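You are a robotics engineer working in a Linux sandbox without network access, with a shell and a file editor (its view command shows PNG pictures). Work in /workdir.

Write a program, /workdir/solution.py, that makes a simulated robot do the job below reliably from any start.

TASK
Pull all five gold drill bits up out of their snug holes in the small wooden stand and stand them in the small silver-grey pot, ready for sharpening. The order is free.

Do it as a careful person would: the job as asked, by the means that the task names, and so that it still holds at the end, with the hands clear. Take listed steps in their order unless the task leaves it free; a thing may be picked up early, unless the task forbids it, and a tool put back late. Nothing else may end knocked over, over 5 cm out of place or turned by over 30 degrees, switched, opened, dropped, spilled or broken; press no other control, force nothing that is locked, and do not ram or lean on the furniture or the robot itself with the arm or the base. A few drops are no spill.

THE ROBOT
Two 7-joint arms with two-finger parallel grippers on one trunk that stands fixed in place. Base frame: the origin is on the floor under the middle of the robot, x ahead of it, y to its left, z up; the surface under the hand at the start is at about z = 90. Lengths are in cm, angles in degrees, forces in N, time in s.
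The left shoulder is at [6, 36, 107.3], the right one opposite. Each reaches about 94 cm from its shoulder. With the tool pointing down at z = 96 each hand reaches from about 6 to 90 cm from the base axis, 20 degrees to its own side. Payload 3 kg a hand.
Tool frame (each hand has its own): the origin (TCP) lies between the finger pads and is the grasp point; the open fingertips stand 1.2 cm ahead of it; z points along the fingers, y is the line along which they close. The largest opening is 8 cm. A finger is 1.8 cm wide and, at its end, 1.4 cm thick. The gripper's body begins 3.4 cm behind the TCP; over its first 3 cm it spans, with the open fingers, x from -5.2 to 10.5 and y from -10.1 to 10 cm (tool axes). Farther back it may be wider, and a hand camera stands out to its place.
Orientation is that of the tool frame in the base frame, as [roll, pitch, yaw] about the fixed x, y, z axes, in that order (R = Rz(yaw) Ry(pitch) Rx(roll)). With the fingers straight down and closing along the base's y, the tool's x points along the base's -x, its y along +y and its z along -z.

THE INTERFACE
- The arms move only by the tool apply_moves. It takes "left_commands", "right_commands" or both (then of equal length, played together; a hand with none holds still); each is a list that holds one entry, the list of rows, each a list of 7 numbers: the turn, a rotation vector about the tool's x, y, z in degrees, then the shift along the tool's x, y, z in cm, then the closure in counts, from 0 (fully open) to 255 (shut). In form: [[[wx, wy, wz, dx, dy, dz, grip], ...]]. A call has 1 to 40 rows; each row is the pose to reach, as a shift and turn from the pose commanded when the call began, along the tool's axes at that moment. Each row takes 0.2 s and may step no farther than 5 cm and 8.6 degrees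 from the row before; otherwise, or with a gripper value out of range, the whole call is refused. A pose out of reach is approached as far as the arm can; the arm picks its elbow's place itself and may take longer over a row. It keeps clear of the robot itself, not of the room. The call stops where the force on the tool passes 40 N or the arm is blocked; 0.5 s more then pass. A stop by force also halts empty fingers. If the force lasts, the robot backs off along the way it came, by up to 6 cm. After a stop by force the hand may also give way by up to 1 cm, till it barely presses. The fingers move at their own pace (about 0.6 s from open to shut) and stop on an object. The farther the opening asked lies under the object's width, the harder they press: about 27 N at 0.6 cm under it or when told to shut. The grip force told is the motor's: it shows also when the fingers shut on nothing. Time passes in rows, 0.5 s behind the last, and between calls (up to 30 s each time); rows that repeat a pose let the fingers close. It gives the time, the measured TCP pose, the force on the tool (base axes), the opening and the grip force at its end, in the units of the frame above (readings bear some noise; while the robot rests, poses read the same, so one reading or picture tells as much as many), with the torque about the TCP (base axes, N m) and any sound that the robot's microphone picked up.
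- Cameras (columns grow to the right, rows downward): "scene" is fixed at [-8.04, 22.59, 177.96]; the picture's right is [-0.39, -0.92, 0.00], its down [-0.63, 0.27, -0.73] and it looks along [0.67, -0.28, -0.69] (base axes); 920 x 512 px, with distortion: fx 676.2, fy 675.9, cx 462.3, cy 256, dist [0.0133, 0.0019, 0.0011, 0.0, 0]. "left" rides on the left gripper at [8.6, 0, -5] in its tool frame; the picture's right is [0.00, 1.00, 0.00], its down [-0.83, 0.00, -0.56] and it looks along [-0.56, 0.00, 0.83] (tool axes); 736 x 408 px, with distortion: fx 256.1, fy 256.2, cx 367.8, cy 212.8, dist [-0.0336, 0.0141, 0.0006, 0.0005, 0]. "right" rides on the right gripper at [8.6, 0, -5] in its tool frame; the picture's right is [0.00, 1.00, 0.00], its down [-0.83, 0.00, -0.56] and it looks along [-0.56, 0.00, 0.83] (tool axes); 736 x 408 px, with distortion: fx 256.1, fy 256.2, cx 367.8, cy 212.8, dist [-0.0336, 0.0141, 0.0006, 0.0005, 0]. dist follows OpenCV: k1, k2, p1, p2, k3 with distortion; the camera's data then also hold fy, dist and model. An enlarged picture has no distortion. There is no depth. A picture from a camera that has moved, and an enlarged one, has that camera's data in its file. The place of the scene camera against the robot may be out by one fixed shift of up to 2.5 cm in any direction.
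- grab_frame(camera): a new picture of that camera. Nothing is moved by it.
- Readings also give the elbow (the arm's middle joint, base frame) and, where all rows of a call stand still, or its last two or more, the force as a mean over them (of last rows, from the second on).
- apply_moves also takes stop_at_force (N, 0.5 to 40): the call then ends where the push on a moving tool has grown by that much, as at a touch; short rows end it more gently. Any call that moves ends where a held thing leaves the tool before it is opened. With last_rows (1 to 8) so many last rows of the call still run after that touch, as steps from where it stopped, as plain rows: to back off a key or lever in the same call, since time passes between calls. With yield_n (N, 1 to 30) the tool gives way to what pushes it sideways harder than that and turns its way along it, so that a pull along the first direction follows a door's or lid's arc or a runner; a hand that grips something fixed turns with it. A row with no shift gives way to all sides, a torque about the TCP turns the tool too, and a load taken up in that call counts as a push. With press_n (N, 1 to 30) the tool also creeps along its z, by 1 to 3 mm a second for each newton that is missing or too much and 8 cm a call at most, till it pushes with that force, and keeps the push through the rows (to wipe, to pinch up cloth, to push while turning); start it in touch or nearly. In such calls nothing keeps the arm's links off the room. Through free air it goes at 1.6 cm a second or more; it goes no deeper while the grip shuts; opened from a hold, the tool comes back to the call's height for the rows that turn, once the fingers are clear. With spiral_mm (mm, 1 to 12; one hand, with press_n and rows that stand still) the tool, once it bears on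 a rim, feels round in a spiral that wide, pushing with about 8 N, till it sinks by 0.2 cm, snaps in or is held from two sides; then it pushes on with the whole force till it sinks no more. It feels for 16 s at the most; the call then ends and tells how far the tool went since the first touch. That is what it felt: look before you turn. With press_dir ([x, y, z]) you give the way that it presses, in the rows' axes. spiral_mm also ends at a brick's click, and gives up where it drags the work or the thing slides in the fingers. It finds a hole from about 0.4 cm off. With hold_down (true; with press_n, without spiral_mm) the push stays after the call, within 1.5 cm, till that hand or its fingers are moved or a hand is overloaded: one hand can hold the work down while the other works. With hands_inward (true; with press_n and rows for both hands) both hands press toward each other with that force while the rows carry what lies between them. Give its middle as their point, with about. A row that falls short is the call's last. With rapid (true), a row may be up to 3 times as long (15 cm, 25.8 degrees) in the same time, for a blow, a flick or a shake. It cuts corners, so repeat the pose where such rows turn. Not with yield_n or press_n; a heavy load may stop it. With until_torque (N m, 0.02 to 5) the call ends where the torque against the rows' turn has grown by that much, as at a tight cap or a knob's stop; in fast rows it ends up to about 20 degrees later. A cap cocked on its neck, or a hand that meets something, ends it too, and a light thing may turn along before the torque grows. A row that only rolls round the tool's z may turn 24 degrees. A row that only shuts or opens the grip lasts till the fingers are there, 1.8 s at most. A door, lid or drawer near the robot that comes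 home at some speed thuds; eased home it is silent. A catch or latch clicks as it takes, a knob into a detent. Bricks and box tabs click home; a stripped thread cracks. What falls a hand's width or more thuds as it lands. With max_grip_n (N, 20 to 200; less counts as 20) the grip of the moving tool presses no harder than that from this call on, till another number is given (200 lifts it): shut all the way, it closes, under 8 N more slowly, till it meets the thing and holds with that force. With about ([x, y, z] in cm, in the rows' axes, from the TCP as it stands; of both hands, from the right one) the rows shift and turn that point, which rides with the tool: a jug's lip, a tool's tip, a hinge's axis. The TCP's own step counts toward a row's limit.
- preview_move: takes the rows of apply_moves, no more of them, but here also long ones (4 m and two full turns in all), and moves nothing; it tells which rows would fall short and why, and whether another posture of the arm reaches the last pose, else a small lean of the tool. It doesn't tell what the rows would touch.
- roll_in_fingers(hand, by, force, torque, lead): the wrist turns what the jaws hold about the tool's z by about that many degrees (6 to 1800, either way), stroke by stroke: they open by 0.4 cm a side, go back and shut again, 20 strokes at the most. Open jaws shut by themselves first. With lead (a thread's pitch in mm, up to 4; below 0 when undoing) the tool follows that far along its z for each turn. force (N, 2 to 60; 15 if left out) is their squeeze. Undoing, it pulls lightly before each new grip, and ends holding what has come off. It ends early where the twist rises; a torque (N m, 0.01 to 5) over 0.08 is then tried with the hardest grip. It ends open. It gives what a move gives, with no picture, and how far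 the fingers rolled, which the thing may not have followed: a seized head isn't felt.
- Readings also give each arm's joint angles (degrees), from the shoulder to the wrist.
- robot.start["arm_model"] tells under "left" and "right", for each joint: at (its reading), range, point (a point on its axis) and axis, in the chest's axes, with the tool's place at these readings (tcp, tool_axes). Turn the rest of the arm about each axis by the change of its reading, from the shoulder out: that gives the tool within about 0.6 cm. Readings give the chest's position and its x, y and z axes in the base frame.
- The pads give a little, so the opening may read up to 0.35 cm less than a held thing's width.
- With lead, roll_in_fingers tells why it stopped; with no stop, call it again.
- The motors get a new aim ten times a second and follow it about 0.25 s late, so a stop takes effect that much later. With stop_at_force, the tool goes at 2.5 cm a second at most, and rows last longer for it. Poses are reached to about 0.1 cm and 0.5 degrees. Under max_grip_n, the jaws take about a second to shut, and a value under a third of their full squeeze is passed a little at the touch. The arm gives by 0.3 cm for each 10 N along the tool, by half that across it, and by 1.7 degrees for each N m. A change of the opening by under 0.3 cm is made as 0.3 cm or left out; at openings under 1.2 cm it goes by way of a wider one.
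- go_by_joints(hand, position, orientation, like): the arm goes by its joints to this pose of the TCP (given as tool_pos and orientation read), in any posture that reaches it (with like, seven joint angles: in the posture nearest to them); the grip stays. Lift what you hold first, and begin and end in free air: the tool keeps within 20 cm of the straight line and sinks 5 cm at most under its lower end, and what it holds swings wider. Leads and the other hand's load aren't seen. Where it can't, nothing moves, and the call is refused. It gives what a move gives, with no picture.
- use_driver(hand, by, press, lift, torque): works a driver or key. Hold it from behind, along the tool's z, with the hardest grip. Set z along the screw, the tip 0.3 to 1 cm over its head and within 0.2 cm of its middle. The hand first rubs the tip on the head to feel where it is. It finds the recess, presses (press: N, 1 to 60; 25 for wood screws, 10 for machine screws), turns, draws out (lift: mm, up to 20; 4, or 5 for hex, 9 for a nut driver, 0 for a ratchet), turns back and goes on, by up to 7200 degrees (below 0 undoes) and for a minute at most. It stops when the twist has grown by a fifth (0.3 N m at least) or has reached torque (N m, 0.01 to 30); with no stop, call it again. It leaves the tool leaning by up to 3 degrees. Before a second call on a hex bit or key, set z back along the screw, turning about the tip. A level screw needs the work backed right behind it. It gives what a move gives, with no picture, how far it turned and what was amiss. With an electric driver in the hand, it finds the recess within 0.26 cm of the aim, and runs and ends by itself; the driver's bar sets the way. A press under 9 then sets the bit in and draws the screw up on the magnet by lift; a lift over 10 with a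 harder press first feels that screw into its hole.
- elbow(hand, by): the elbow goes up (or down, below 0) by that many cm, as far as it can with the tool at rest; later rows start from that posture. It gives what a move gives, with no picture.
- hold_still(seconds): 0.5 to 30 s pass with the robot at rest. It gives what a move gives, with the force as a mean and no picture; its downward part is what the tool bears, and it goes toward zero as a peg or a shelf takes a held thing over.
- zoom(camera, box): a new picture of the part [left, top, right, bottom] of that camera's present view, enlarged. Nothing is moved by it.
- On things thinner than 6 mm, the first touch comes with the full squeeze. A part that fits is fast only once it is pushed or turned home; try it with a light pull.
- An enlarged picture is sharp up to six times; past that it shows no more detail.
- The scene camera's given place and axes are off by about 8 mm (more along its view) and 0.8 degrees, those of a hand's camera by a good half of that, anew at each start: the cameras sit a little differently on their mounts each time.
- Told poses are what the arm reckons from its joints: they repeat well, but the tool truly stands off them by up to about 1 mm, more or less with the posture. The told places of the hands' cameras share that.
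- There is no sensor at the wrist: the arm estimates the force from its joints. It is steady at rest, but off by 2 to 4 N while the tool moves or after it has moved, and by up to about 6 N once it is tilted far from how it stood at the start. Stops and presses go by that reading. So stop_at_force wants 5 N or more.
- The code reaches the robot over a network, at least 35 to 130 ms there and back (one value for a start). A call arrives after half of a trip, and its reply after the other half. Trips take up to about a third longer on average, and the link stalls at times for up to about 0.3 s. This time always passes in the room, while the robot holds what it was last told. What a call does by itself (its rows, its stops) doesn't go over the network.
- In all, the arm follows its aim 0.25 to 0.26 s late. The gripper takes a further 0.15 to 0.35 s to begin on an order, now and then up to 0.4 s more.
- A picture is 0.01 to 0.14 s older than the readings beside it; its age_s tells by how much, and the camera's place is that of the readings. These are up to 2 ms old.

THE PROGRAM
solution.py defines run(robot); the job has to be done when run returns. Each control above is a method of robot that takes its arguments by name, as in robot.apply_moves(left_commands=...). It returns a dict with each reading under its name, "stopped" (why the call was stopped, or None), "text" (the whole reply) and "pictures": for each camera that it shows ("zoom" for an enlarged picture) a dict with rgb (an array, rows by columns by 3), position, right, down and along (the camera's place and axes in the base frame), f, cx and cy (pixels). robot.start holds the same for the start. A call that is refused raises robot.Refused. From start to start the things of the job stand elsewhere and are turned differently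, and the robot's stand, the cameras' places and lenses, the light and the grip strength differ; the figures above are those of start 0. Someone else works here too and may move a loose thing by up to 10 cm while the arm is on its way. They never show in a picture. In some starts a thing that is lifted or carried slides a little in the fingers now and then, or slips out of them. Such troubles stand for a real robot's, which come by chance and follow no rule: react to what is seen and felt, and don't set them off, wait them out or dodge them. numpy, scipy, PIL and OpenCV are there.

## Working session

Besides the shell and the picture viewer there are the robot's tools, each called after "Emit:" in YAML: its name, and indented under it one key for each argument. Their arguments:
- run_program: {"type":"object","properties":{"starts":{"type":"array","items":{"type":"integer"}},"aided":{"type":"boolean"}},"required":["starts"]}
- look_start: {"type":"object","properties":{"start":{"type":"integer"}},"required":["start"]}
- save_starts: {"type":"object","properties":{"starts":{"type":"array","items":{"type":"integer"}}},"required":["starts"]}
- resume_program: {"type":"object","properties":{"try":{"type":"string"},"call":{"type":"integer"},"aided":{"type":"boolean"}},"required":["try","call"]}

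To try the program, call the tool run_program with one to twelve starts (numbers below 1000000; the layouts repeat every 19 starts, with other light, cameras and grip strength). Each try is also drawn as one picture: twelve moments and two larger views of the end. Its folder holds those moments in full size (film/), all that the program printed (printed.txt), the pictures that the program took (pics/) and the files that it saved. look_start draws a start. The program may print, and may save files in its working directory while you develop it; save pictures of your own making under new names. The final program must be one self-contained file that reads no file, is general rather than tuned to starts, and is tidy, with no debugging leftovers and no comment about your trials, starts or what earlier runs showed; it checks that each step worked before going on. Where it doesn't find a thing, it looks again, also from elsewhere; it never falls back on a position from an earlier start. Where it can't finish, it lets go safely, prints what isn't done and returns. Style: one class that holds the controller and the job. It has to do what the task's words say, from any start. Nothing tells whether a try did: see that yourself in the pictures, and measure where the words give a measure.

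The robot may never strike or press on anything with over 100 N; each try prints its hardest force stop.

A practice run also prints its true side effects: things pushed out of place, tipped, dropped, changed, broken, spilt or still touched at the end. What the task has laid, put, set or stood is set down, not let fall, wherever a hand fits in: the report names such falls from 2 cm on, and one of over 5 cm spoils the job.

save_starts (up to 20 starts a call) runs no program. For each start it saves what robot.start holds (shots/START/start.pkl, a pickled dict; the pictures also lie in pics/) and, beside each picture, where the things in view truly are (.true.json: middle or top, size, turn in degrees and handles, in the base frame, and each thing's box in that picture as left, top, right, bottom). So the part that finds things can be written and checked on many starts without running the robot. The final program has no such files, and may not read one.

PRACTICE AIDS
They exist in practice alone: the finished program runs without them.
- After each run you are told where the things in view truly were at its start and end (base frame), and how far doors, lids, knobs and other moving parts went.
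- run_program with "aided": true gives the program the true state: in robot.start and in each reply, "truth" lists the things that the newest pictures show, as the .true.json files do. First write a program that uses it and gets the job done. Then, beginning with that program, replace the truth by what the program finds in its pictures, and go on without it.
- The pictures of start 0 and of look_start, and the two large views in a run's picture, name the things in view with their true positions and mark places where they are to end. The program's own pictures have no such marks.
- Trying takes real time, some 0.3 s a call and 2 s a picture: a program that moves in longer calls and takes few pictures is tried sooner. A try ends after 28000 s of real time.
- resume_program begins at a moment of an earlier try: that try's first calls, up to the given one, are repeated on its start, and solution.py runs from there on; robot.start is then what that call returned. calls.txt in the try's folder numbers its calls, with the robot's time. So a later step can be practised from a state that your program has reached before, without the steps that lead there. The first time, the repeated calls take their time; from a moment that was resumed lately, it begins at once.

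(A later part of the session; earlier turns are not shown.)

```bash
cd /workdir && cat parts/p1.py parts/p2.py
```

```text
    # ---------------------------------------------------------------- the arms' geometry

    def make_arm(self, hand):
        """Joint axes, limits and a covering of balls, at the arm's start posture in the base frame."""
        start = self.robot.start
        model = start["arm_model"][hand]
        chest = pose_of(np.transpose(start["chest axes"]), start["chest position"])
        axis = unit(np.array(model["axis"]) @ chest[:3, :3].T)
        point = apply(chest, model["point"])
        tool = chest @ pose_of(Rotation.from_matrix(np.transpose(model["tool_axes"])).as_matrix(), model["tcp"])
        side = np.sign(axis[0, 2])
        shoulder, elbow, wrist, flange = point[[0, 3, 4, 6]]
        upper = unit(point[2] - shoulder)
        fore = axis[4] * np.sign(axis[4] @ (wrist - elbow))
        back = -tool[:3, 2]
        balls = [(0, shoulder - k * UP, 7.0) for k in (10, 18, 26)]
        balls += [(1, shoulder + k * axis[1], 6.2) for k in (-7, 0, 7)]
        balls += [(1, shoulder + k * upper, 6.3) for k in (9, 16, 23)]
        balls += [(2, (shoulder + 25 * upper + elbow) / 2 + k * axis[3], 5.5) for k in (-3, 3)]
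        balls += [(3, elbow + k * axis[3], 5.8) for k in (-6, 0, 6)]
        balls += [(3, (wrist - 31.4 * fore + elbow) / 2 + k * axis[3], 5.5) for k in (-3, 3)]
        balls += [(3, wrist - k * fore, 6.0) for k in (29.4, 25.4)]
        balls += [(4, wrist - a * fore + side * b * axis[5], r) for a, b, r in (
            (22, 0, 6), (18, 3, 5.5), (14, 6.5, 4.3), (10.5, 8, 4), (7, 8.5, 4.3), (3.5, 8, 5), (0, 7.5, 5.7), (0, 4, 5.7))]
        balls += [(5, wrist, 5.4), (5, (wrist + flange + 10.7 * back) / 2, 5.2)]
        balls += [(5, flange + k * back, 5.0) for k in (9.7, 14.2)]
        link, centre, radius = map(np.array, zip(*balls))
        return dict(axis=axis, point=point, zero=np.radians(model["at"]), limits=np.radians(model["range"]),
                    camera=np.linalg.inv(self.tool(hand)) @ self.first_views[hand]["pose"],
                    tool=tool, side=side, link=link, centre=np.c_[centre, np.ones(len(link))], radius=radius)

    def hand_balls(self, opening, hand=None):
        """Balls (x, y, z, radius) in the tool frame that cover the gripper; the first twelve are the fingers."""
        balls = []
        for side in (-1, 1):
            balls += [(x, side * (opening / 2 + 0.72), z, 0.75) for x in (-0.35, 0.35) for z in (0.55, -0.1)]
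            balls += [(0, side * (opening / 2 + 1.5), -1.5, 1.05), (0, side * (opening / 2 + 1.7), -2.8, 1.15)]
        balls += [(x, y, -4.3, 0.85) for x in (-1, 1) for y in np.linspace(-9.4, 9.4, 13)]
        balls += [(0, y, z, r) for z, r in ((-6, 2.2), (-8.7, 2.7)) for y in np.linspace(r - 10.5, 10.5 - r, 7)]
        balls += [(x, y, z, 1.2) for x in (-1.1, 1.1) for y in (-9.2, 9.2) for z in (-6, -8, -10)]
        balls += [(-4.25, y, z, 1.45) for y in (-0.7, 0.7) for z in (-5.7, -7.5)]
        balls += [(x, 0, 0.4 * x - 10.7, 0.85) for x in (3.5, 5, 6.5)] + [(9.4, 0, -6.8, 2.1)]
        balls += [(x, y, -13.6, 2.5) for x in (-1.3, 1.3) for y in (4.5, 7)] + [(0, 0, -13.8, 4.9), (0, -8, -11.8, 2.6)]
        return np.array(balls) * [1, -self.arms[hand or self.hand]["side"], 1, 1]

    def tool_balls(self):
        """The gripper as it is now, with the bit that it holds."""
        balls = self.hand_balls(self.opening())
        if self.held:
            line = np.linspace(*self.held["in_hand"], 14)
            balls = np.vstack([balls, np.c_[line, np.full(len(line), 0.6)]])
        return balls

    def joints(self, hand=None):
        return np.radians(self.reading[(hand or self.hand) + "_joint angles"])

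    def tool(self, hand=None):
        hand = hand or self.hand
        axes = Rotation.from_euler("xyz", self.reading[hand + "_orientation"], degrees=True).as_matrix()
        return self.to_bench @ pose_of(axes, self.reading[hand + "_tool_pos"])

    def chain(self, postures, hand=None):
        """For each posture, how its seven links have moved, and the tool's pose."""
        arm = self.arms[hand or self.hand]
        frame, links = self.to_bench, []
        for axis, point, angle in zip(arm["axis"], arm["point"], (np.atleast_2d(postures) - arm["zero"]).T):
            axes = turn(angle[:, None] * axis)
            frame = frame @ pose_of(axes, point - axes @ point)
            links.append(frame)
        return np.stack(links, 1), frame @ arm["tool"]

    def solve(self, postures, goals, rounds=30):
        """Damped least-squares inverse kinematics: postures that keep off the limits, and which of them arrived."""
        arm = self.arms[self.hand]
        low, high = arm["limits"].T + [[0.2], [-0.2]]
        for _ in range(rounds):
            links, tools = self.chain(postures)
            axes = np.einsum("nkij,kj->nki", links[..., :3, :3], arm["axis"])
            points = np.einsum("nkij,kj->nki", links[..., :3, :3], arm["point"]) + links[..., :3, 3]
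            twist = Rotation.from_matrix(goals[..., :3, :3] @ tools[:, :3, :3].transpose(0, 2, 1)).as_rotvec()
            error = np.hstack([(goals[..., :3, 3] - tools[:, :3, 3]) / 30, twist])
            jacobian = np.concatenate([np.cross(axes, tools[:, None, :3, 3] - points) / 30, axes], 2)
            gram = jacobian.transpose(0, 2, 1) @ jacobian + 0.002 * np.eye(6)
            step = (jacobian @ np.linalg.solve(gram, error[..., None]))[..., 0]
            postures = np.clip(postures + step / np.maximum(1, abs(step).max(1, keepdims=True) / 0.4), low, high)
        return postures, abs(error).max(1) < 0.003

    def link_balls(self, links, hand=None):
        arm = self.arms[hand or self.hand]
        return np.einsum("nkij,kj->nki", links[:, arm["link"], :3], arm["centre"])

    # ---------------------------------------------------------------- free room

    @staticmethod
    def stamp(grid, low, high, distance):
        """Enter a solid that lies between two corners, given its distance function, into a map."""
        first = np.clip(np.floor(low - FAR - MAP_ORIGIN), 0, MAP_SHAPE).astype(int)
        last = np.clip(np.ceil(high + FAR + 1 - MAP_ORIGIN), 0, MAP_SHAPE).astype(int)
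        window = tuple(map(slice, first, last))
        if (last > first).all():
            points = np.stack(np.mgrid[window], -1).astype(np.float32) + MAP_ORIGIN.astype(np.float32)
            grid[window] = np.minimum(grid[window], distance(points))

    @staticmethod
    def overshoot(excess):
        return np.linalg.norm(np.maximum(excess, 0), axis=-1) + np.minimum(excess.max(-1), 0)

    def stamp_box(self, grid, box):
        low, high = np.array(box[::2], float), np.array(box[1::2], float)
        self.stamp(grid, low, high, lambda p: self.overshoot(np.maximum(low - p, p - high)))

    def stamp_cylinder(self, grid, axis, middle, radius, half):
        reach = np.where(np.arange(3) == axis, half, radius)

        def distance(points):
            offset = points - middle
            radial = np.linalg.norm(np.delete(offset, axis, -1), axis=-1)
            return self.overshoot(np.stack([abs(offset[..., axis]) - half, radial - radius], -1))
        self.stamp(grid, middle - reach, middle + reach, distance)

    def stamp_rod(self, grid, start, end, radius):
        start, end = np.array(start, float), np.array(end, float) + 1e-3
        self.stamp(grid, np.minimum(start, end) - radius, np.maximum(start, end) + radius,
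                   lambda p: rod_distance(p, start, end) - radius)

    def make_fixed_map(self):
        grid = np.full(MAP_SHAPE, FAR, np.float32)
        for box in FIXED_BOXES:
            self.stamp_box(grid, box)
        for cylinder in FIXED_CYLINDERS:
            self.stamp_cylinder(grid, *cylinder)
        for rod in FIXED_RODS:
            self.stamp_rod(grid, *rod)
        return grid

    def map_robot(self):
        """Add the trunk and the resting arm to what is built in."""
        other = HANDS[self.hand == "left"]
        self.room_map = self.fixed_map.copy()
        self.stamp_rod(self.room_map, *apply(self.to_bench, [[-8, 0, 60], [-8, 0, 190]]), 7)
        links, tools = self.chain(self.joints(other), other)
        centres = np.vstack([self.link_balls(links, other)[0],
                             apply(tools[0], [[0, 0, -2], [0, -7, -7], [0, 0, -9], [0, 7, -7], [8, 0, -7]])])
        for centre, radius in zip(centres, np.r_[self.arms[other]["radius"] + 2, 7, 7, 8, 7, 6]):
            self.stamp_rod(self.room_map, centre, centre, radius)
        self.map_things()

    def map_things(self, without=()):
        """Add the pot and the bits, as far as they are known."""
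        self.map = self.room_map.copy()
        if self.pot is not None:
            self.stamp_cylinder(self.map, 2, np.r_[self.pot, 94.25], 3.0, 4.25)
        for bit in self.bits:
            if bit["ends"] is not None and not any(bit is other for other in without):
                self.stamp_rod(self.map, *bit["ends"], bit["diameter"] / 2)

    def distance(self, points, grid=None):
        cells = np.moveaxis(points - MAP_ORIGIN, -1, 0)
        return map_coordinates(self.map if grid is None else grid, cells, order=1, mode="nearest")

    def ball_room(self, tools, balls, grid=None):
        return (self.distance(apply(tools, balls[:, :3]), grid) - balls[:, 3]).min(-1)

    def arm_room(self, links, tools):
        """The least gap of the arm's links to the room, and of the hand to its own arm."""
        arm = self.arms[self.hand]
        centres = self.link_balls(links)
        gap = (self.distance(centres) - arm["radius"])[:, arm["link"] > 1].min(1) - 0.7
        corners = apply(tools, [[9.4, 0, -6.8], [0, -8.5, -9], [0, 8.5, -9], [0, 0, 0], [0, 0, 10]])
        inner = arm["link"] < 5
        apart = np.linalg.norm(corners[:, :, None] - centres[:, None, inner], axis=-1) - arm["radius"][inner] - 3.5
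        return np.minimum(gap, 3 * apart.min((1, 2)))

    def room(self, postures, balls):
        links, tools = self.chain(postures)
        return np.minimum(self.arm_room(links, tools), self.ball_room(tools, balls))

    # ---------------------------------------------------------------- pictures

    @staticmethod
    def make_view(camera, picture):
        rgb = cv2.GaussianBlur(np.asarray(picture["rgb"], np.float32)[..., :3], (0, 0), 0.8)
        red, green, blue = np.moveaxis(rgb, -1, 0)
        warmth = np.minimum((red - blue) / (red + blue + 12), 1.8 * (green - blue) / (green + blue + 12))
        axes = np.transpose([picture["right"], picture["down"], picture["along"]])
        lens = picture.get("dist")
        return dict(camera=camera, pose=pose_of(Rotation.from_matrix(axes).as_matrix(), picture["position"]),
                    focus=np.array([picture["f"], picture.get("fy", picture["f"])]),
                    centre=np.array([picture["cx"], picture["cy"]]), lens=np.zeros(5) if lens is None else lens,
                    size=np.array(red.shape[::-1]), warmth=warmth, wood=(red - 0.7 * blue) / 400,
                    light=np.log(rgb.mean(-1) + 10))

    def snap(self, camera=None):
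        camera = camera or self.hand
        view = self.make_view(camera, self.robot.grab_frame(camera=camera)["pictures"][camera])
        balls = self.tool_balls()
        view["own"] = np.c_[apply(self.tool(), balls[:, :3]), balls[:, 3]][balls[:, 2] > -3]
        return view

    def camera_pose(self, view):
        mount = self.mounts[view["camera"]]
        return self.to_bench @ view["pose"] @ pose_of(turn(mount[3:]), mount[:3])

    def project(self, view, points, pose=None):
        """Pixels of points; those behind the camera land far outside the picture."""
        pose = self.camera_pose(view) if pose is None else pose
        local = (points - pose[..., None, :3, 3]) @ pose[..., :3, :3]
        x, y = np.moveaxis(np.clip(local[..., :2] / np.maximum(local[..., 2:], 1e-3), -3, 3), -1, 0)
        k1, k2, p1, p2, k3 = view["lens"]
        r2 = np.minimum(x * x + y * y, 3.5)
        gain = 1 + r2 * (k1 + r2 * (k2 + r2 * k3))
        bent = np.stack([x * gain + 2 * p1 * x * y + p2 * (r2 + 2 * x * x),
                         y * gain + 2 * p2 * x * y + p1 * (r2 + 2 * y * y)], -1)
        return view["centre"] + view["focus"] * bent

    def plan_view(self, view, layer, xs, ys, height, outside):
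        """A layer of the picture as seen from above on a level plane, indexed [x, y]."""
        points = np.stack(np.meshgrid(xs, ys, [height], indexing="ij"), -1)[:, :, 0]
        return sample(layer, self.project(view, points), outside)

    # ---------------------------------------------------------------- finding the stand

    @staticmethod
    def stand_edges(eye):
        """Points on the stand's edges as seen from an eye, and the edges' directions."""
        ring = circle(24)
        points, directions = [], []
        for y in POSTS:
            points.append([0, y, POST_TOP] + POST_RADIUS * ring)
            directions.append(np.cross(UP, ring))
            bearing = np.arctan2(eye[1] - y, eye[0])
            spread = np.arccos(min(1, POST_RADIUS / np.hypot(eye[1] - y, eye[0])))
            for angle in (bearing - spread, bearing + spread):
                foot = np.array([POST_RADIUS * np.cos(angle), y + POST_RADIUS * np.sin(angle), 0])
                points.append(foot + np.linspace(PLANK[5] + 0.6, POST_TOP - 0.4, 6)[:, None] * UP)
                directions.append([UP] * 6)
        corners = PLANK[[[0, 2], [1, 2], [1, 3], [0, 3]]]
        for side, count in enumerate((10, 30, 10, 30)):
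            for z in PLANK[4:]:
                start, end = np.r_[corners[side - 4], z], np.r_[corners[side - 3], z]
                points.append(start + (end - start) * np.linspace(0.08, 0.92, count)[:, None])
                directions.append([unit(end - start)] * count)
        return np.vstack(points), np.vstack(directions)

    def outline(self, view, solids, scale=1):
        """A mask of convex solids, each given by its corners."""
        mask = np.zeros(view["size"][::-1] * scale, np.uint8)
        for solid in solids:
            pixels = np.round((self.project(view, solid) + 0.5) * scale - 0.5).astype(np.int32)
            cv2.fillConvexPoly(mask, cv2.convexHull(pixels), 1)
        return mask

    @staticmethod
    def drum(middle, radius, heights):
        return np.vstack([np.r_[middle, z] + radius * circle(24) for z in heights])

    def find_stand_edges(self, view, reach):
        """Where the stand's outline really runs, searched across the expected outline."""
        points, directions = self.stand_edges(self.camera_pose(view)[:3, 3])
        pixels = self.project(view, points)
        normals = unit(self.project(view, points + 0.01 * directions) - pixels)[:, ::-1] * [1, -1]
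        cuts = np.linspace(PLANK[2], PLANK[3], 7)
        solids = [self.drum((0, y), POST_RADIUS, (PLANK[5], POST_TOP)) for y in POSTS]
        solids += [np.array([[x, y, z] for x in PLANK[:2] for y in pair for z in PLANK[4:]]) for pair in zip(cuts, cuts[1:])]
        body = self.outline(view, solids, 3)
        bits = self.outline(view, [self.drum((0, y), 0.8, (POST_TOP, 104.5)) for y in POSTS[:BIT_COUNT]])

        def inside(offset):
            return sample(body, (pixels + offset * normals + 0.5) * 3 - 0.5) > 0
        normals[inside(1.2) & ~inside(-1.2)] *= -1
        usable = inside(-0.8) & inside(-3) & ~inside(0.8) & ~inside(4) & (sample(bits, pixels + 2 * normals) == 0)
        usable &= ((pixels > reach + 3) & (pixels < view["size"] - reach - 4)).all(1)
        offsets = np.arange(-reach, reach + 0.01, 0.25)
        across = pixels[:, None] + offsets[:, None] * normals[:, None]
        drop = sample(view["wood"], across - normals[:, None]) - sample(view["wood"], across + normals[:, None])
        best = drop.argmax(1)
        usable &= (drop.max(1) > 0.012) & (best > 0) & (best < len(offsets) - 1)
        return points[usable], (pixels + (offsets[best, None] - 0.35) * normals)[usable], normals[usable]

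    def set_bench(self, place):
        self.bench_place = np.array(place, float)
        self.to_bench = np.linalg.inv(pose_of(turn(place[3] * UP), place[:3]))

    def fit_stand(self, views, reaches, with_mounts=True):
        """Fit the bench frame, and how the cameras sit on their mounts, to the stand's outline.

        Returns how many edge points agree in each view.
        """
        cameras = sorted({view["camera"] for view in views}) if with_mounts else []
        slack = np.ravel([[2.0] * 3 + [0.015] * 3 if name == "scene" else [0.5] * 3 + [0.01] * 3 for name in cameras])

        def misses(values):
            self.set_bench(values[:4])
            self.mounts.update(zip(cameras, values[4:].reshape(-1, 6)))
            return [((self.project(view, points) - pixels) * normals).sum(1)
                    for view, (points, pixels, normals) in zip(views, edges)]

        values = np.concatenate([self.bench_place] + [self.mounts[name] for name in cameras])
        for reach in reaches:
            edges = [self.find_stand_edges(view, reach) for view in views]
            values = least_squares(lambda v: np.concatenate(misses(v) + [v[4:] / slack, v[2:3] / 0.005]), values,
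                                   loss="soft_l1", f_scale=0.5, x_scale="jac", max_nfev=15).x
            agreeing = [int((abs(miss) < 0.7).sum()) for miss in misses(values)]
        return agreeing

    def stand_guesses(self, view):
        """Places (x, y, 0, heading) in the base frame where a short strip of wood lies on a dull ground."""
        self.set_bench(np.zeros(4))
        xs, ys = np.arange(0, 130, 0.5), np.arange(-120, 120, 0.5)
        wood = self.plan_view(view, np.clip((view["warmth"] - 0.2) / 0.15, 0, 1), xs, ys, 92.8, 0.3)
        x, y = np.mgrid[-17:17.1:0.5, -17:17.1:0.5]
        headings = np.radians(np.arange(0, 180, 5))
        scores = []
        for heading in headings:
            across, along = abs(x * np.cos(heading) + y * np.sin(heading)), abs(y * np.cos(heading) - x * np.sin(heading))
            core = (across < 1.8) & (along < 10.5)
            ground = (across < 7) & (along < 16) & ((across > 4.5) | (along > 13))
            ends = (across < 2) & (along > 12.5) & (along < 16)
            kernel = core / core.sum() - 0.6 * ground / ground.sum() - 0.4 * ends / ends.sum()
            scores.append(cv2.filter2D(wood, -1, kernel.astype(np.float32)))
        score, turned = np.max(scores, 0), np.argmax(scores, 0)
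        guesses = []
        for i, j in peaks(score, 17, 4):
            middle, heading = np.array([xs[i], ys[j], 0]), headings[turned[i, j]]
            heading += np.pi * (middle @ turn(heading * UP)[:, 0] < 0)
            if score[i, j] > 0.4:
                guesses.append(np.r_[middle - POSTS.mean() * turn(heading * UP)[:, 1], heading])
        return guesses

    def gold_along(self, view, starts, ends, diameter):
        """How plainly a warm-coloured rod stands out from its sides along each line, from 0 to 1."""
        points = np.linspace(starts, ends, 16, axis=-2)
        sight = points - self.camera_pose(view)[:3, 3]
        aside = unit(np.cross(sight, (ends - starts)[..., None, :])) * (diameter / 2 + 0.45)
        middle, left, right = (sample(view["warmth"], self.project(view, points + k * aside)) for k in (0, -1, 1))
        return np.clip((middle - (left + right) / 2) / 0.2, 0, 1).mean(-1)

    def post_scores(self, view):
        feet = np.outer(POSTS, [0, 1, 0]) + PLANK[5] * UP
        return self.gold_along(view, feet + 6.5 * UP, feet + np.outer(bit_length(BORES) - 0.3, UP), 0.8)

    def stand_contrast(self, view):
        """Near 1 where the whole stand shows as wood and the bench round it does not."""
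        posts = np.outer(POSTS, [0, 1, 0])
        body = self.outline(view, [self.drum(post[:2], POST_RADIUS, (BENCH_TOP, POST_TOP)) for post in posts])
        near, far = (self.outline(view, [np.vstack([self.drum(post[:2], r, (BENCH_TOP, POST_TOP)) for post in posts])])
                     for r in (3.0, 5.5))
        wood = view["warmth"] > 0.25
        shown = (sample(wood, self.project(view, posts + 93.5 * UP)) > 0).mean()
        return shown * max(0, wood[body > 0].sum() / (body.sum() + 1) - 2 * wood[far > near].sum() / ((far > near).sum() + 1))

    def spot_stand(self, views):
        """Set the bench frame from the one view that shows the stand best. Returns that view, if any."""
        best, found = 0, None
        for view in views:
            for guess in self.stand_guesses(view):
                self.set_bench(guess)
                agreeing = self.fit_stand([view], (10, 6, 4, 3), with_mounts=False)[0]
                gold = np.sort(self.post_scores(view))[-BIT_COUNT:].mean()
                wooden = self.stand_contrast(view)
                quality = agreeing * wooden * (0.3 + gold)
                if quality > max(best, 15):
                    best, found = quality, (view, self.bench_place)
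        self.trace("spot", best)
        self.set_bench(found[1] if found else np.zeros(4))
        return found and found[0]

    # ---------------------------------------------------------------- finding the pot

    def rim_score(self, inner, rim, outer):
        return 0.6 * np.clip((rim - inner) / 0.25, -1, 1) + 0.4 * np.clip((rim - outer) / 0.15, -0.5, 1)

    def pot_guesses(self, view, low=(-56, -48), high=(19, 48)):
        """Places, with scores, where a bright grey ring of the rim's size shows at the rim's height."""
        cell, pad = 0.16, 24
        xs, ys = (np.arange(a - pad * cell, b + pad * cell, cell) for a, b in zip(low, high))
        light = self.plan_view(view, view["light"], xs, ys, RIM_HEIGHT, np.nan)
        grey = np.nan_to_num(self.plan_view(view, view["warmth"], xs, ys, RIM_HEIGHT, np.nan), nan=1) < 0.22

        def at(plan, offset):
            i, j = pad + np.round(offset[:2] / cell).astype(int)
            return plan[i:i + len(xs) - 2 * pad, j:j + len(ys) - 2 * pad]
        score = 0
        for way in circle(28):
            ring = (at(light, way * (RIM_RADIUS + k)) for k in (-0.5, 0, 0.5))
            score = score + np.nan_to_num(self.rim_score(*ring)) * at(grey, way * RIM_RADIUS) / 28
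        return [(score[i, j], np.array([xs[i + pad], ys[j + pad]])) for i, j in peaks(score, 15, 3)]

    def fit_pot(self, views, guess):
        """The rim's middle fitted to the views, and the share of the rim that agrees with it."""
        ways = circle(60)
        for reach in (0.5, 0.3, 0.2):
            found = []
            for view in views:
                across = np.r_[guess, RIM_HEIGHT] + ways[:, None] * (RIM_RADIUS + np.linspace(-reach, reach, 31))[:, None]
                inner, rim, outer = (sample(view["light"], self.project(view, across + k * ways[:, None]), np.nan)
                                     for k in (-0.3, 0, 0.3))
                ridge = np.nan_to_num(2 * rim - inner - outer)
                points = across[np.arange(len(ways)), ridge.argmax(1)]
                found.append(points[(ridge.max(1) > 0.12) & (sample(view["warmth"], self.project(view, points)) < 0.22), :2])
            found = np.vstack(found)
            if len(found) < 8:
                return guess, 0
            fit = least_squares(lambda m: np.linalg.norm(found - m, axis=1) - RIM_RADIUS, guess, loss="cauchy", f_scale=0.06)
            guess = fit.x
        return guess, (abs(fit.fun) < 0.11).sum() / len(ways) / len(views)

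    # ---------------------------------------------------------------- finding bits

    def discs(self, view, balls):
        """A mask of balls (x, y, z, radius)."""
        pose = self.camera_pose(view)
        depth = (balls[:, :3] - pose[:3, 3]) @ pose[:3, 2]
        balls, depth = balls[depth > 2], depth[depth > 2]
        mask = np.zeros(view["size"][::-1], np.uint8)
        for (x, y), size in zip(self.project(view, balls[:, :3]), 1.1 * view["focus"][0] * balls[:, 3] / depth):
            cv2.circle(mask, (int(x), int(y)), int(size) + 1, 1, -1)
        return mask > 0

    def gold_evidence(self, view):
        """Above zero where gold shows that nothing known accounts for, below zero where there is none."""
        evidence = np.clip((view["warmth"] - 0.15) / 0.2, 0, 1) - 0.45
        skin = np.argwhere(abs(self.fixed_map[45:127, 60:170, 21:46] + 0.3) < 0.55) + MAP_ORIGIN + [45, 60, 21]
        known = [skin] + [np.linspace(*bit["ends"], 20) for bit in self.bits if bit["where"] == "stand"]
        known = np.vstack(known + [[[x, y, 90.4] for x in np.arange(-2, 2.1) for y in np.arange(-7.5, 14)]])
        evidence[self.discs(view, np.c_[known, np.full(len(known), 0.85)]) & (evidence > 0)] = 0
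        evidence[self.discs(view, view["own"])] = 0
        return cv2.GaussianBlur(evidence, (0, 0), 1.8)

    def flute_samples(self, view, bit, feet, axes):
        """Pixels along the gold part of a bit that stands in the pot in each given way, and the area each stands for."""
        points = feet[:, None] + axes[:, None] * bit["length"] * np.linspace(0.45, 0.97, 10)[:, None]
        pixels = self.project(view, points)
        sight = self.camera_pose(view)[:3, 3] - points
        mouth = points + sight * (RIM_HEIGHT - points[..., 2:]) / sight[..., 2:]
        shown = (points[..., 2] > RIM_HEIGHT) | (np.linalg.norm(mouth[..., :2] - self.pot, axis=-1) < MOUTH_RADIUS - 0.1)
        shown &= ((pixels > 0) & (pixels < view["size"] - 1)).all(-1)
        spacing = np.linalg.norm(np.gradient(pixels, axis=1), axis=-1) * np.linalg.norm(sight, axis=-1) / view["focus"][0]
        column, row = np.moveaxis(np.round(pixels * shown[..., None]).astype(int), -1, 0)
        return row, column, shown * (spacing + 0.08) * bit["diameter"]

    def fit_potted(self, views):
        """Work out how the bits stand in the pot. Returns for each how much of it shows as gold, from 0 to 1."""
        bits = sorted((bit for bit in self.bits if bit["where"] == "pot"), key=lambda bit: -bit["length"])
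        layers = [self.gold_evidence(view) for view in views]
        grid = np.mgrid[-2.4:2.5:0.3, -2.4:2.5:0.3].reshape(2, -1).T
        options = []
        for bit in bits:
            low, high = (grid[np.linalg.norm(grid, axis=1) < r - bit["diameter"] / 2 + 0.15] for r in (FLOOR_RADIUS, MOUTH_RADIUS))
            low, high = np.repeat(low, len(high), 0), np.tile(high, (len(low), 1))
            feet = np.vstack([bit["ends"][0], np.c_[self.pot + low, np.full(len(low), POT_FLOOR)]])
            axes = unit(np.vstack([bit["ends"][1] - bit["ends"][0], np.c_[high - low, np.full(len(low), RIM_HEIGHT - POT_FLOOR)]]))
            slack = (FLOOR_RADIUS + MOUTH_RADIUS - bit["diameter"]) - np.linalg.norm(low, axis=1) - np.linalg.norm(high, axis=1)
            lean = np.linalg.norm(high - low, axis=1)
            likely = np.r_[0.3, -0.12 * np.minimum(np.maximum(slack, 0), lean)]
            options.append((feet, axes, likely, [self.flute_samples(view, bit, feet, axes) for view in views]))

        def ends_of(k, choice):
            return options[k][0][choice] + np.outer([0, bits[k]["length"]], options[k][1][choice])

        def scores(k, chosen):
            feet, axes, total, samples = options[k]
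            others = [(ends_of(j, choice), bits[j]["diameter"] / 2) for j, choice in chosen.items() if j != k]
            taken = [np.c_[np.linspace(0.6 * ends[0] + 0.4 * ends[1], ends[1], 24), np.full(24, r)] for ends, r in others]
            for view, layer, (row, column, area) in zip(views, layers, samples):
                if taken:
                    layer = np.where(self.discs(view, np.vstack(taken)), np.minimum(layer, 0.05), layer)
                total = total + (layer[row, column] * area).sum(1) / len(views)
            for ends, r in others:
                normal = unit(np.cross(axes, ends[1] - ends[0]) + 1e-6)
                close = np.linalg.norm(feet - ends[0], axis=1) + np.linalg.norm(axes - unit(ends[1] - ends[0]), axis=1) * 4
                apart = np.maximum(abs(((feet - ends[0]) * normal).sum(1)), np.minimum(close, 1) * (close > 0))
                total = total - 0.8 * np.maximum(r + bits[k]["diameter"] / 2 - 0.2 - apart, 0)
            return total

        best = None
        for trial in range(4):
            chosen = {k: 0 for k in range(len(bits))} if trial == 0 else {}
            order = self.random.permutation(len(bits)) if trial > 1 else range(len(bits))
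            for k in [*order] * 3:
                chosen[k] = scores(k, chosen).argmax()
            worth = sum(scores(k, {j: chosen[j] for j in range(k)})[chosen[k]] for k in chosen)
            if not best or worth > best[0]:
                best = worth, chosen
        support = []
        for k, choice in sorted(best[1].items()):
            bits[k]["ends"] = ends_of(k, choice)
            shown = [(layer[row[choice], column[choice]], area[choice]) for layer, (row, column, area) in zip(layers, options[k][3])]
            support.append(0.45 + sum(value @ area for value, area in shown) / (sum(area.sum() for _, area in shown) + 0.1))
        self.trace("potted", np.array(support), np.array([bit["ends"].mean(0)[:2] for bit in bits]).ravel())
        return np.array(support)

    def trace(self, *a):
        if getattr(self, 'verbose', 0): print(*[np.round(x, 2) if not isinstance(x, str) else x for x in a])
```

```bash
cd /workdir && cat parts/p3.py
```

```text
    # ---------------------------------------------------------------- moving

    def call(self, control, **arguments):
        """Use one of the robot's controls. Returns why it was stopped, if it was."""
        try:
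            reply = getattr(self.robot, control)(**arguments)
        except self.robot.Refused as refusal:
            raise Trouble(f"{control} was refused: {refusal}")
        self.reading.update(reply)
        return reply["stopped"]

    def play(self, rows, **options):
        rows = [[*map(float, row), self.grip[self.hand]] for row in rows]
        return self.call("apply_moves", **{self.hand + "_commands": [rows]}, **options)

    def glide(self, goal, pace=1.5, **options):
        """Move the tool along a straight line, by about pace cm a row."""
        step = np.linalg.inv(self.tool()) @ goal
        row = np.r_[Rotation.from_matrix(step[:3, :3]).as_rotvec(degrees=True), step[:3, 3]]
        count = int(np.clip(max(np.linalg.norm(row[:3]) / 4, np.linalg.norm(row[3:]) / pace) + 1, 1, 40))
        return self.play(np.linspace(0 * row, row, count + 1)[1:], **options)

    def set_opening(self, opening):
        self.grip[self.hand] = int(round(255 * (1 - opening / 8)))
        self.play(np.zeros((3, 6)))

    def opening(self):
        return self.reading[self.hand + "_width"]

    def find_route(self, goal, margin):
        """Postures that lead to the goal with room to spare, from a lazily checked random roadmap."""
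        start, balls = self.joints(), self.tool_balls()
        ends = np.array([start, goal])
        end_room = np.minimum(self.room(ends, balls), margin)

        def spare(postures):
            wanted = (end_room - 0.3 + 0.12 * cdist(postures * LEVERS, ends * LEVERS)).min(1)
            return self.room(postures, balls) - np.minimum(wanted, margin)

        def free(a, b):
            return spare(np.linspace(a, b, int(np.linalg.norm((a - b) * LEVERS)) + 3)).min() > 0

        if free(start, goal):
            return [goal]
        low, high = self.arms[self.hand]["limits"].T + [[0.2], [-0.2]]
        for count, spread in ((300, 0.3), (600, 0.6), (1200, 1.0)):
            nodes = start + np.clip(self.random.uniform(-0.3, 1.3, (count, 1)), 0, 1) * (goal - start)
            nodes += self.random.normal(0, spread, (count, 7)) * self.random.uniform(0.1, 1, (count, 1))
            raised = shifted(self.chain(nodes[::2])[1], self.random.uniform(0, 15, (count // 2, 1)) * UP)
            nodes[::2] = self.solve(nodes[::2], raised, 6)[0]
            nodes = np.clip(nodes, low, high)
            nodes = np.vstack([ends, nodes[(spare(nodes) > 0.3) & (self.chain(nodes)[1][:, 2, 2] < 0.3)]])
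            lengths = cdist(nodes * LEVERS, nodes * LEVERS) ** 1.3 + 15
            checked = set()
            for _ in range(count):
                total, before = dijkstra(lengths, indices=1, return_predecessors=True)
                if not np.isfinite(total[0]):
                    break
                path = [0]
                while path[-1] != 1:
                    path.append(before[path[-1]])
                for a, b in zip(path, path[1:]):
                    if (a, b) not in checked and not free(nodes[a], nodes[b]):
                        lengths[a, b] = lengths[b, a] = np.inf
                        break
                    checked.add((a, b))
                else:
                    return self.shorten(nodes[path], free)
        return None

    @staticmethod
    def shorten(path, free):
        route, at = [], 0
        while at < len(path) - 1:
            at = next(k for k in range(len(path) - 1, at, -1) if k == at + 1 or free(path[at], path[k]))
            route.append(path[at])
        return route

    def travel(self, goal, margin=3.0):
        """Take the arm to a posture, round whatever is in the way."""
        route = self.find_route(goal, margin) or self.find_route(goal, margin / 2)
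        if not route:
            raise Trouble("there is no free way for the arm")
        for start, end in zip([self.joints()] + route, route):
            for posture in np.linspace(start, end, int(abs((end - start) * LEVERS).max() / 40) + 2)[1:]:
                pose = np.linalg.inv(self.to_bench) @ self.chain(posture)[1][0]
                stopped = self.call(
                    "go_by_joints", hand=self.hand, position=pose[:3, 3].tolist(), like=np.degrees(posture).tolist(),
                    orientation=Rotation.from_matrix(pose[:3, :3]).as_euler("xyz", degrees=True).tolist())
                if stopped:
                    raise Trouble(f"the arm was stopped on its way: {stopped}")

    # ---------------------------------------------------------------- choosing poses

    @staticmethod
    def crowding(room, margin):
        return 3 * np.maximum(1 - room / margin, 0) ** 2 + 25 * np.maximum(margin / 5 - room, 0)

    def hand_cost(self, tops, ends, balls, margin):
        """How close the hand comes to the room and to loose things on the straight way from top to end."""
        tools = np.stack([ends + share * (tops - ends) for share in (0, 0.1, 0.25, 0.5, 0.75, 1)], 1)
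        room = self.ball_room(tools, balls, self.room_map).min(1)
        gap = self.ball_room(tools[:, :3], balls).min(1)
        return self.crowding(room, margin) + 3 * np.clip(0.3 - gap, 0, 2) + 0.4 * np.clip(1.2 - gap, 0, 1)

    def arm_cost(self, seeds, tops, ends, near, margin, rounds):
        """Postures for the tops, and how awkward the arm is on the way from there to the ends."""
        postures, arrived = self.solve(seeds, tops, rounds)
        low, high = self.arms[self.hand]["limits"].T
        moving, room, play = postures, FAR, np.pi
        for share in (0, 1 / 3, 2 / 3, 1):
            if share:
                moving, followed = self.solve(moving, tops + share * (ends - tops), 4)
                arrived &= followed
            room = np.minimum(room, self.arm_room(*self.chain(moving)))
            play = np.minimum(play, np.minimum(moving - low, high - moving).min(1))
        cost = self.crowding(room, margin) + 5 * np.maximum(0.42 - play, 0) + 1000 * ~arrived
        cost += 2 * np.maximum(abs(moving - postures).max(1) - 0.6, 0)
        return postures, cost + 0.012 * np.linalg.norm((postures - near) * LEVERS, axis=1)

    def choose(self, strokes, choices, jitter, balls, near=None, margin=3.0):
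        """The best straight stroke of the tool, with a posture for its top.

        strokes turns rows of free parameters into top poses, end poses and costs of its own;
        the given choices of those are sifted and the best of them are improved by random jitter.
        """
        near = self.joints() if near is None else near
        tops, ends, cost = strokes(choices)
        choices = choices[np.argsort(cost + self.hand_cost(tops, ends, balls, margin))[:max(200, len(choices) // 8)]]
        choices = np.repeat(choices, 2, 0)
        seeds = near + self.random.normal(0, 0.7, (len(choices), 7)) * (np.arange(len(choices)) % 2)[:, None]
        for step in range(9):
            tops, ends, cost = strokes(choices)
            postures, arm = self.arm_cost(seeds, tops, ends, near, margin, 8 if step else 25)
            cost = cost + arm + self.hand_cost(tops, ends, balls, margin)
            best = np.argsort(cost)[:25]
            plan = dict(top=tops[best[0]], end=ends[best[0]], posture=postures[best[0]], cost=cost[best[0]],
                        choice=choices[best[0]])
            if step >= 2 and not 2.5 < plan["cost"] < 40:
                break
            noise = np.tile(np.r_[0, 0.2, 0.3, 0.5, 0.5, 0.7, 1, 1], len(best))[:, None]
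            choices = np.repeat(choices[best], 8, 0) + noise * jitter * self.random.normal(size=(len(noise), len(jitter)))
            seeds = np.repeat(postures[best], 8, 0) + noise * self.random.normal(0, 0.2, (len(noise), 7))
        return plan

    def in_sight(self, tools, points, balls):
        """Which of the points the hand's camera sees from each of the tool poses."""
        view = self.first_views[self.hand]
        cameras = tools @ self.arms[self.hand]["camera"]
        pixels = self.project(view, points, cameras)
        seen = ((pixels > 12) & (pixels < view["size"] - 12)).all(-1)
        eye = self.arms[self.hand]["camera"][:3, 3]
        rays = unit(apply(np.linalg.inv(tools), points) - eye)
        for ball in balls[balls[:, 2] > -3]:
            away = np.linalg.norm(ball[:3] - eye)
            seen &= rays @ (ball[:3] - eye) < np.sqrt(away ** 2 - ball[3] ** 2)
        lines = np.linspace(points + 0 * cameras[:, None, :3, 3], cameras[:, None, :3, 3] + 0 * points, 18)[1:-2]
        return seen & (self.distance(lines, self.room_map).min(0) > 0.2)

    def look_at(self, points, span, unlike=(), margin=3.0):
        """Bring the hand's camera to where it sees most of the points, from another side than in the given views."""
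        camera, balls = self.arms[self.hand]["camera"], self.tool_balls()
        earlier = np.array([self.camera_pose(view) for view in unlike]).reshape(-1, 4, 4)

        def strokes(choices):
            heading, lean, aim, away = choices[:, :1], choices[:, 1:3], choices[:, 3:5], np.clip(choices[:, 5:], *span)
            axes = turn(np.c_[lean, 0 * heading]) @ turn(heading * UP) @ np.diag([-1, 1, -1])
            sight = unit(np.c_[aim, np.ones(len(aim))]) * away @ camera[:3, :3].T + camera[:3, 3]
            tools = pose_of(axes, points.mean(0) - np.einsum("nij,nj->ni", axes, sight))
            cost = 6 * (1 - self.in_sight(tools, points, balls).mean(1)) + 0.5 * np.linalg.norm(lean, axis=1)
            cameras = tools @ camera
            bearing = unit(cameras[:, :3, 3] - points.mean(0))
            cost += 4 * np.maximum(0.85 - bearing[:, 2], 0) + 2.0 * (self.ball_room(tools, balls) < margin)
            for pose in earlier:
                turned = Rotation.from_matrix(cameras[:, :3, :3] @ pose[:3, :3].T).magnitude()
                parallax = np.linalg.norm(bearing - unit(pose[:3, 3] - points.mean(0)), axis=1)
                cost += 1.5 * np.maximum(1 - turned / 0.9, 0) + 2.5 * np.maximum(1 - parallax / 0.45, 0)
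            return tools, tools, cost

        choices = self.random.uniform([-np.pi, -0.7, -0.7, -0.5, -0.45, span[0]], [np.pi, 0.7, 0.7, 0.5, 0.2, span[1]], (1500, 6))
        plan = self.choose(strokes, choices, np.array([0.2, 0.1, 0.1, 0.08, 0.08, 2]), balls, margin=margin)
        self.trace("look", plan["cost"], plan["top"][:3, 3])
        if plan["cost"] > 25:
            raise Trouble("the camera can't be brought to a view of the place")
        self.travel(plan["posture"], margin)
        return self.snap()
```

```bash
cd /workdir && cat parts/p4.py
```

```text
    # ---------------------------------------------------------------- surveying

    def survey_stand(self):
        """Tie the bench frame to the stand, pick the working arm and see which posts hold bits."""
        view = self.spot_stand(self.first_views.values())
        if not view:
            raise Trouble("the stand is not to be seen")
        self.hand = min(HANDS, key=lambda hand: np.linalg.norm(apply(self.to_bench, self.arms[hand]["point"])[0, :2]))
        self.map_robot()
        self.set_opening(3.0)
        marks = np.array([[x, y, z] for x in (-1.5, 1.5) for y in (-7, 3, 13) for z in (96, 103)])
        views = [self.look_at(marks, (26, 36), margin=5.0)]
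        if not self.spot_stand(views):
            raise Trouble("the stand is not to be seen from near")
        for _ in range(3):
            self.map_robot()
            views.append(self.look_at(marks, (17, 27), views))
            agreeing = self.fit_stand(views, (14, 9, 6, 4, 3))
        self.trace("stand", self.bench_place, self.mounts[self.hand], agreeing)
        scores = np.median([self.post_scores(view) for view in views], 0)
        self.trace("posts", scores)
        for post in sorted(np.argsort(-scores)[:BIT_COUNT], reverse=True):
            foot = np.array([0, POSTS[post], PLANK[5]])
            self.bits.append(dict(diameter=BORES[post], length=bit_length(BORES[post]), post=post, where="stand",
                                  ends=np.array([foot, foot + bit_length(BORES[post]) * UP])))
        self.map_robot()
        return views

    def rim(self, middle):
        return np.r_[middle, RIM_HEIGHT + 0.1] + RIM_RADIUS * circle(12)

    def pot_in(self, view, near):
        """The pot's place, if this view of the working hand shows its rim plainly near the given place."""
        score, guess = self.pot_guesses(view, near - 5, near + 5)[0]
        middle, share = self.fit_pot([view], guess)
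        self.trace("pot_in", near, middle, score, share)
        if score + share > 1.15:
            return middle
        middle, share = self.fit_pot([view], near)
        return middle if share > 0.4 and np.linalg.norm(middle - near) < 0.6 else None

    def set_pot(self, middle):
        for bit in self.bits:
            if bit["where"] == "pot":
                bit["ends"] = bit["ends"] + np.r_[middle - self.pot, 0]
        self.pot = middle
        self.map_things()

    def inspect_pot(self):
        """See from several sides where the pot is and how the bits stand in it. Returns whether all of them show."""
        views = [self.snap()]
        marks = np.vstack([self.rim(self.pot)[::2], self.rim(self.pot)[1::2] + 3 * UP])
        for _ in range(3):
            views.append(self.look_at(marks, (15, 23), views))
            middle = self.pot_in(views[-1], self.pot)
            if middle is None or np.linalg.norm(middle - self.pot) > 0.6:
                self.find_pot(views[-1:])
                views, marks = [self.snap()], marks - marks.mean(0) * [1, 1, 0] + np.r_[self.pot, 0]
                continue
            self.set_pot(self.fit_pot(views, middle)[0])
            support = self.fit_potted(views)
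            self.map_things()
            if support.min() > 0.6 and (len(views) > 2 or not self.leaning()):
                return True
        return False

    def leaning(self):
        return [bit for bit in self.bits if bit["where"] == "pot" and unit(bit["ends"][1] - bit["ends"][0])[2] < 0.99]

    def find_pot(self, views=()):
        """Look closely at whatever might be the pot, and over the rest of the bench if none of it is."""
        views = [*views, self.snap("scene")]
        guesses = [guess for view in views for guess in self.pot_guesses(view)]
        unseen = np.mgrid[-50:16:6, -24:31:6, RIM_HEIGHT:RIM_HEIGHT + 0.5].reshape(3, -1).T
        unseen = unseen[self.distance(unseen, self.room_map) > 1.5]
        for _ in range(10):
            score, guess = max(guesses, key=lambda pair: pair[0], default=(0, None))
            if score > 0.45 or not len(unseen) and guesses:
                view = self.look_at(self.rim(guess), (22, 32))
                middle = self.pot_in(view, guess)
                if middle is not None:
                    return self.set_pot(middle)
                guesses = [pair for pair in guesses if np.linalg.norm(pair[1] - guess) > 3]
                guesses += [pair for pair in self.pot_guesses(view) if np.linalg.norm(pair[1] - guess) > 3]
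            elif len(unseen):
                patch = unseen[self.random.integers(len(unseen))]
                view = self.look_at(unseen[np.linalg.norm(unseen - patch, axis=1) < 16], (25, 38))
                guesses += self.pot_guesses(view)
            unseen = unseen[~self.in_sight(self.tool()[None], unseen, self.tool_balls())[0]]
        raise Trouble("the pot is not to be seen")

    # ---------------------------------------------------------------- planning for a bit

    @staticmethod
    def hold_of(bit, slant, depth):
        """Foot and tip in the tool frame, for a grip that deep under the tip and that far off the bit's axis."""
        return np.outer([depth - bit["length"], depth], [np.sin(slant), 0, -np.cos(slant)])

    @staticmethod
    def tools_for(in_hand, feet, axes, rolls):
        """Tool poses that put a bit, held as given, on those feet and along those axes."""
        sides = np.stack([np.cos(rolls), np.sin(rolls), 0 * rolls], 1)
        return rod_frame(feet, axes, sides) @ np.linalg.inv(rod_frame(in_hand[0], unit(in_hand[1] - in_hand[0]), [0, 1, 0]))

    def plan_pull(self, bit, in_hand, near=None):
        def strokes(choices):
            ends = self.tools_for(in_hand, bit["ends"][0], UP, choices[:, 0])
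            return shifted(ends, 7.5 * UP), ends, 0.3 * abs(ends[:, 1, 1])

        self.map_things(without=[bit])
        plan = self.choose(strokes, self.random.uniform(-np.pi, np.pi, (300, 1)), np.array([0.2]),
                           self.hand_balls(bit["diameter"] + 1.3), near)
        self.map_things()
        return plan

    def plan_standing(self, bit, in_hand, near=None, blocked=()):
        """How to stand a bit, held as given, in the pot: upright by the wall if the room allows."""
        radius, length = bit["diameter"] / 2, bit["length"]
        others = [other for other in self.bits if other["where"] == "pot" and other is not bit]
        entry = max([RIM_HEIGHT] + [other["ends"][:, 2].max() for other in others]) + 2
        balls = self.hand_balls(bit["diameter"] + 0.7)
        carried = np.vstack([balls, np.c_[np.linspace(*in_hand, 8), np.full(8, radius)]])

        def within(offsets, limit):
            return offsets * np.minimum(1, limit / np.linalg.norm(offsets, axis=1, keepdims=True).clip(1e-6))

        def strokes(choices):
            foot = within(choices[:, :2], FLOOR_RADIUS - radius - 0.25)
            lean = choices[:, 2:4] * (np.linalg.norm(choices[:, 2:4], axis=1, keepdims=True) > 0.7)
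            mouth = within(foot + lean, MOUTH_RADIUS - radius - 0.35)
            axes = unit(np.c_[mouth - foot, np.full(len(foot), RIM_HEIGHT - POT_FLOOR)])
            feet, fall = np.c_[self.pot + foot, np.full(len(foot), POT_FLOOR)], np.clip(choices[:, 5], 0, 4)
            seated = self.tools_for(in_hand, feet, axes, choices[:, 4])
            tops = shifted(seated, axes * (entry - POT_FLOOR) / axes[:, 2:])
            line = feet[:, None] + (fall[:, None] + np.linspace(0, length + 2, 40))[..., None] * axes[:, None]
            ends = shifted(seated, axes * fall[:, None])
            cost = 1.2 * lean.any(1) + 0.1 * np.linalg.norm(lean, axis=1) + 0.4 * (fall > 0) + 0.8 * fall + 4 * (fall > 1.6)
            cost += 0.6 * (FLOOR_RADIUS - radius - 0.25 - np.linalg.norm(foot, axis=1))
            for other in others:
                gap = rod_distance(line, *other["ends"]).min(1) - radius - other["diameter"] / 2
                cost += 6 * np.maximum(0.45 - gap, 0)
                top = apply(np.linalg.inv(ends), np.linspace(other["ends"].mean(0), other["ends"][1], 12))
                gap = self.overshoot(abs(top + 1.2 * UP) - [0.95, radius + 1.9, 2.4]).min(1) - other["diameter"] / 2
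                cost += 2 * np.clip(0.45 - gap, 0, 1)
                apart = np.arctan2(*foot.T) - np.arctan2(*(other["ends"][0, :2] - self.pot))
                cost += 0.5 * (1 - np.cos(BIT_COUNT * apart)) / len(others) * (len(others) < BIT_COUNT - 1)
            reach = feet[:, None] + np.linspace(8, length + entry - POT_FLOOR, 14)[:, None] * axes[:, None]
            cost += self.crowding(self.distance(reach, self.room_map).min(1) - radius, 1.5)
            cost += 1.5 * (1 - self.in_sight(tops, self.rim(self.pot), carried).mean(1))
            for foot_before in blocked:
                cost += 2 * np.maximum(1.2 - np.linalg.norm(line - foot_before, axis=-1).min(1), 0)
            return tops, ends, cost

        choices = self.random.uniform([-2, -2, -4, -4, -np.pi, -4], [2, 2, 4, 4, np.pi, 4], (2400, 6))
        choices[::2, 2:4] = 0
        choices[:1800, 5] = -0.5
        return self.choose(strokes, choices, np.array([0.3, 0.3, 0.4, 0.4, 0.15, 0.4]), balls, near)

    def plan_transfer(self, bit):
        """A way to hold the bit that suits both the stand and the pot, with the stroke that pulls it."""
        depth = min(0.9, bit["length"] - 9.7)
        best = None
        for slant in np.radians([0, 25, -25, 45, -45, 65, 85]):
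            penalty = 0.8 * abs(slant)
            if best and best[0] < 3.0 + penalty:
                break
            in_hand = self.hold_of(bit, slant, depth)
            pull = self.plan_pull(bit, in_hand)
            standing = self.plan_standing(bit, in_hand, pull["posture"])
            pull = self.plan_pull(bit, in_hand, standing["posture"]) if standing["cost"] < 25 else pull
            self.trace("plan", np.degrees(slant), pull["cost"], standing["cost"], standing["choice"])
            if not best or pull["cost"] + standing["cost"] + penalty < best[0]:
                best = pull["cost"] + standing["cost"] + penalty, in_hand, pull
        if best[0] > 30:
            raise Trouble("the hand finds no room to take this bit to the pot")
        return best[1:]

    # ---------------------------------------------------------------- the steps of the job

    def holds(self, bit):
        return -0.38 < self.opening() - bit["diameter"] < 0.25

    def pull(self, bit):
        in_hand, plan = self.plan_transfer(bit)
        self.set_opening(bit["diameter"] + 1.3)
        self.travel(plan["posture"])
        if self.glide(plan["end"]):
            self.glide(plan["top"])
            raise Trouble("the hand was stopped on its way down to the bit")
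        self.set_opening(0)
        self.trace("grip", self.opening(), self.reading[self.hand + "_force"])
        if not self.holds(bit):
            raise Trouble("the fingers did not find the bit")
        bit.update(where="hand", in_hand=in_hand, ends=None)
        self.held = bit
        self.map_things()
        stopped = self.glide(plan["top"], 0.8)
        self.snap()
        if stopped or not self.holds(bit):
            raise Trouble(f"the bit did not come up: {stopped}")

    def lower(self, bit, top, end):
        """Lower the bit into the pot by feel, checking that the pot stays put. Returns whether it may be let go."""
        for share in (0.6, 0.8, 1.0) if self.leaning() else (1.0,):
            touched = self.glide(top + share * (end - top), 0.5, stop_at_force=6)
            if not self.holds(bit):
                raise Trouble("the bit slipped on its way into the pot")
            short = self.tool()[2, 3] - end[2, 3]
            view = self.snap()
            middle = self.pot_in(view, self.pot)
            shown = self.in_sight(self.tool()[None], self.rim(self.pot), self.tool_balls()).mean() > 0.55
            pushed = shown and (middle is None or np.linalg.norm(middle - self.pot) > 0.9)
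            self.trace("down", str(touched)[:20], short, shown, pushed, self.reading[self.hand + "_force"])
            if touched or pushed:
                return short < 1.5 and (middle is not None or not shown)
        return True

    def stand_in_pot(self, bit):
        blocked = []
        for _ in range(7):
            plan = self.plan_standing(bit, bit["in_hand"], blocked=blocked)
            self.trace("standing", plan["cost"], plan["choice"])
            if plan["cost"] > 25:
                raise Trouble("the hand finds no room over the pot")
            self.travel(plan["posture"])
            view = self.snap()
            middle = self.pot_in(view, self.pot)
            if middle is None or np.linalg.norm(middle - self.pot) > 0.6:
                self.find_pot([view])
                if any(other["where"] == "pot" for other in self.bits):
                    self.inspect_pot()
                continue
            change = np.r_[middle - self.pot, 0]
            self.set_pot(middle)
            top, end = shifted(plan["top"], change), shifted(plan["end"], change)
            self.glide(top)
            if self.lower(bit, top, end):
                bit.update(where="pot", ends=apply(self.tool(), bit["in_hand"]))
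                self.held = None
                self.set_opening(bit["diameter"] + 0.7)
                self.snap()
                self.glide(top)
                self.map_things()
                return
            blocked.append(apply(self.tool(), bit["in_hand"])[0])
            self.glide(top, 0.7)
            if any(other["where"] == "pot" for other in self.bits):
                self.inspect_pot()
        raise Trouble("the bit could not be stood in the pot")

    def find_bit(self, bit):
        """See where a bit has got to that left the fingers."""
        self.held = None
        foot = np.array([0, POSTS[bit["post"]], PLANK[5]])
        bit.update(where="stand", ends=np.array([foot, foot + bit["length"] * UP]))
        self.map_things()
        self.snap("scene")
        views = []
        for _ in range(2):
            views.append(self.look_at(foot + np.outer([5, 8, 11], UP), (16, 24), views))
        scores = [self.post_scores(view)[bit["post"]] for view in views]
        self.trace("back in hole", scores)
        if min(scores) < 0.5:
            raise Trouble("the bit is lost")

    def run(self):
        try:
            self.find_pot(self.survey_stand())
            for bit in self.bits:
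                for _ in range(5):
                    try:
                        if bit["where"] == "stand":
                            self.pull(bit)
                        self.stand_in_pot(bit)
                        break
                    except Trouble as trouble:
                        print(trouble)
                        if self.held and not self.holds(bit):
                            self.set_opening(3)
                            self.glide(shifted(self.tool(), 4 * UP))
                            self.find_bit(bit)
                if not self.inspect_pot():
                    print("unsure")
        except Trouble as trouble:
            print("Not done:", trouble)


def run(robot):
    BitMover(robot).run()
```

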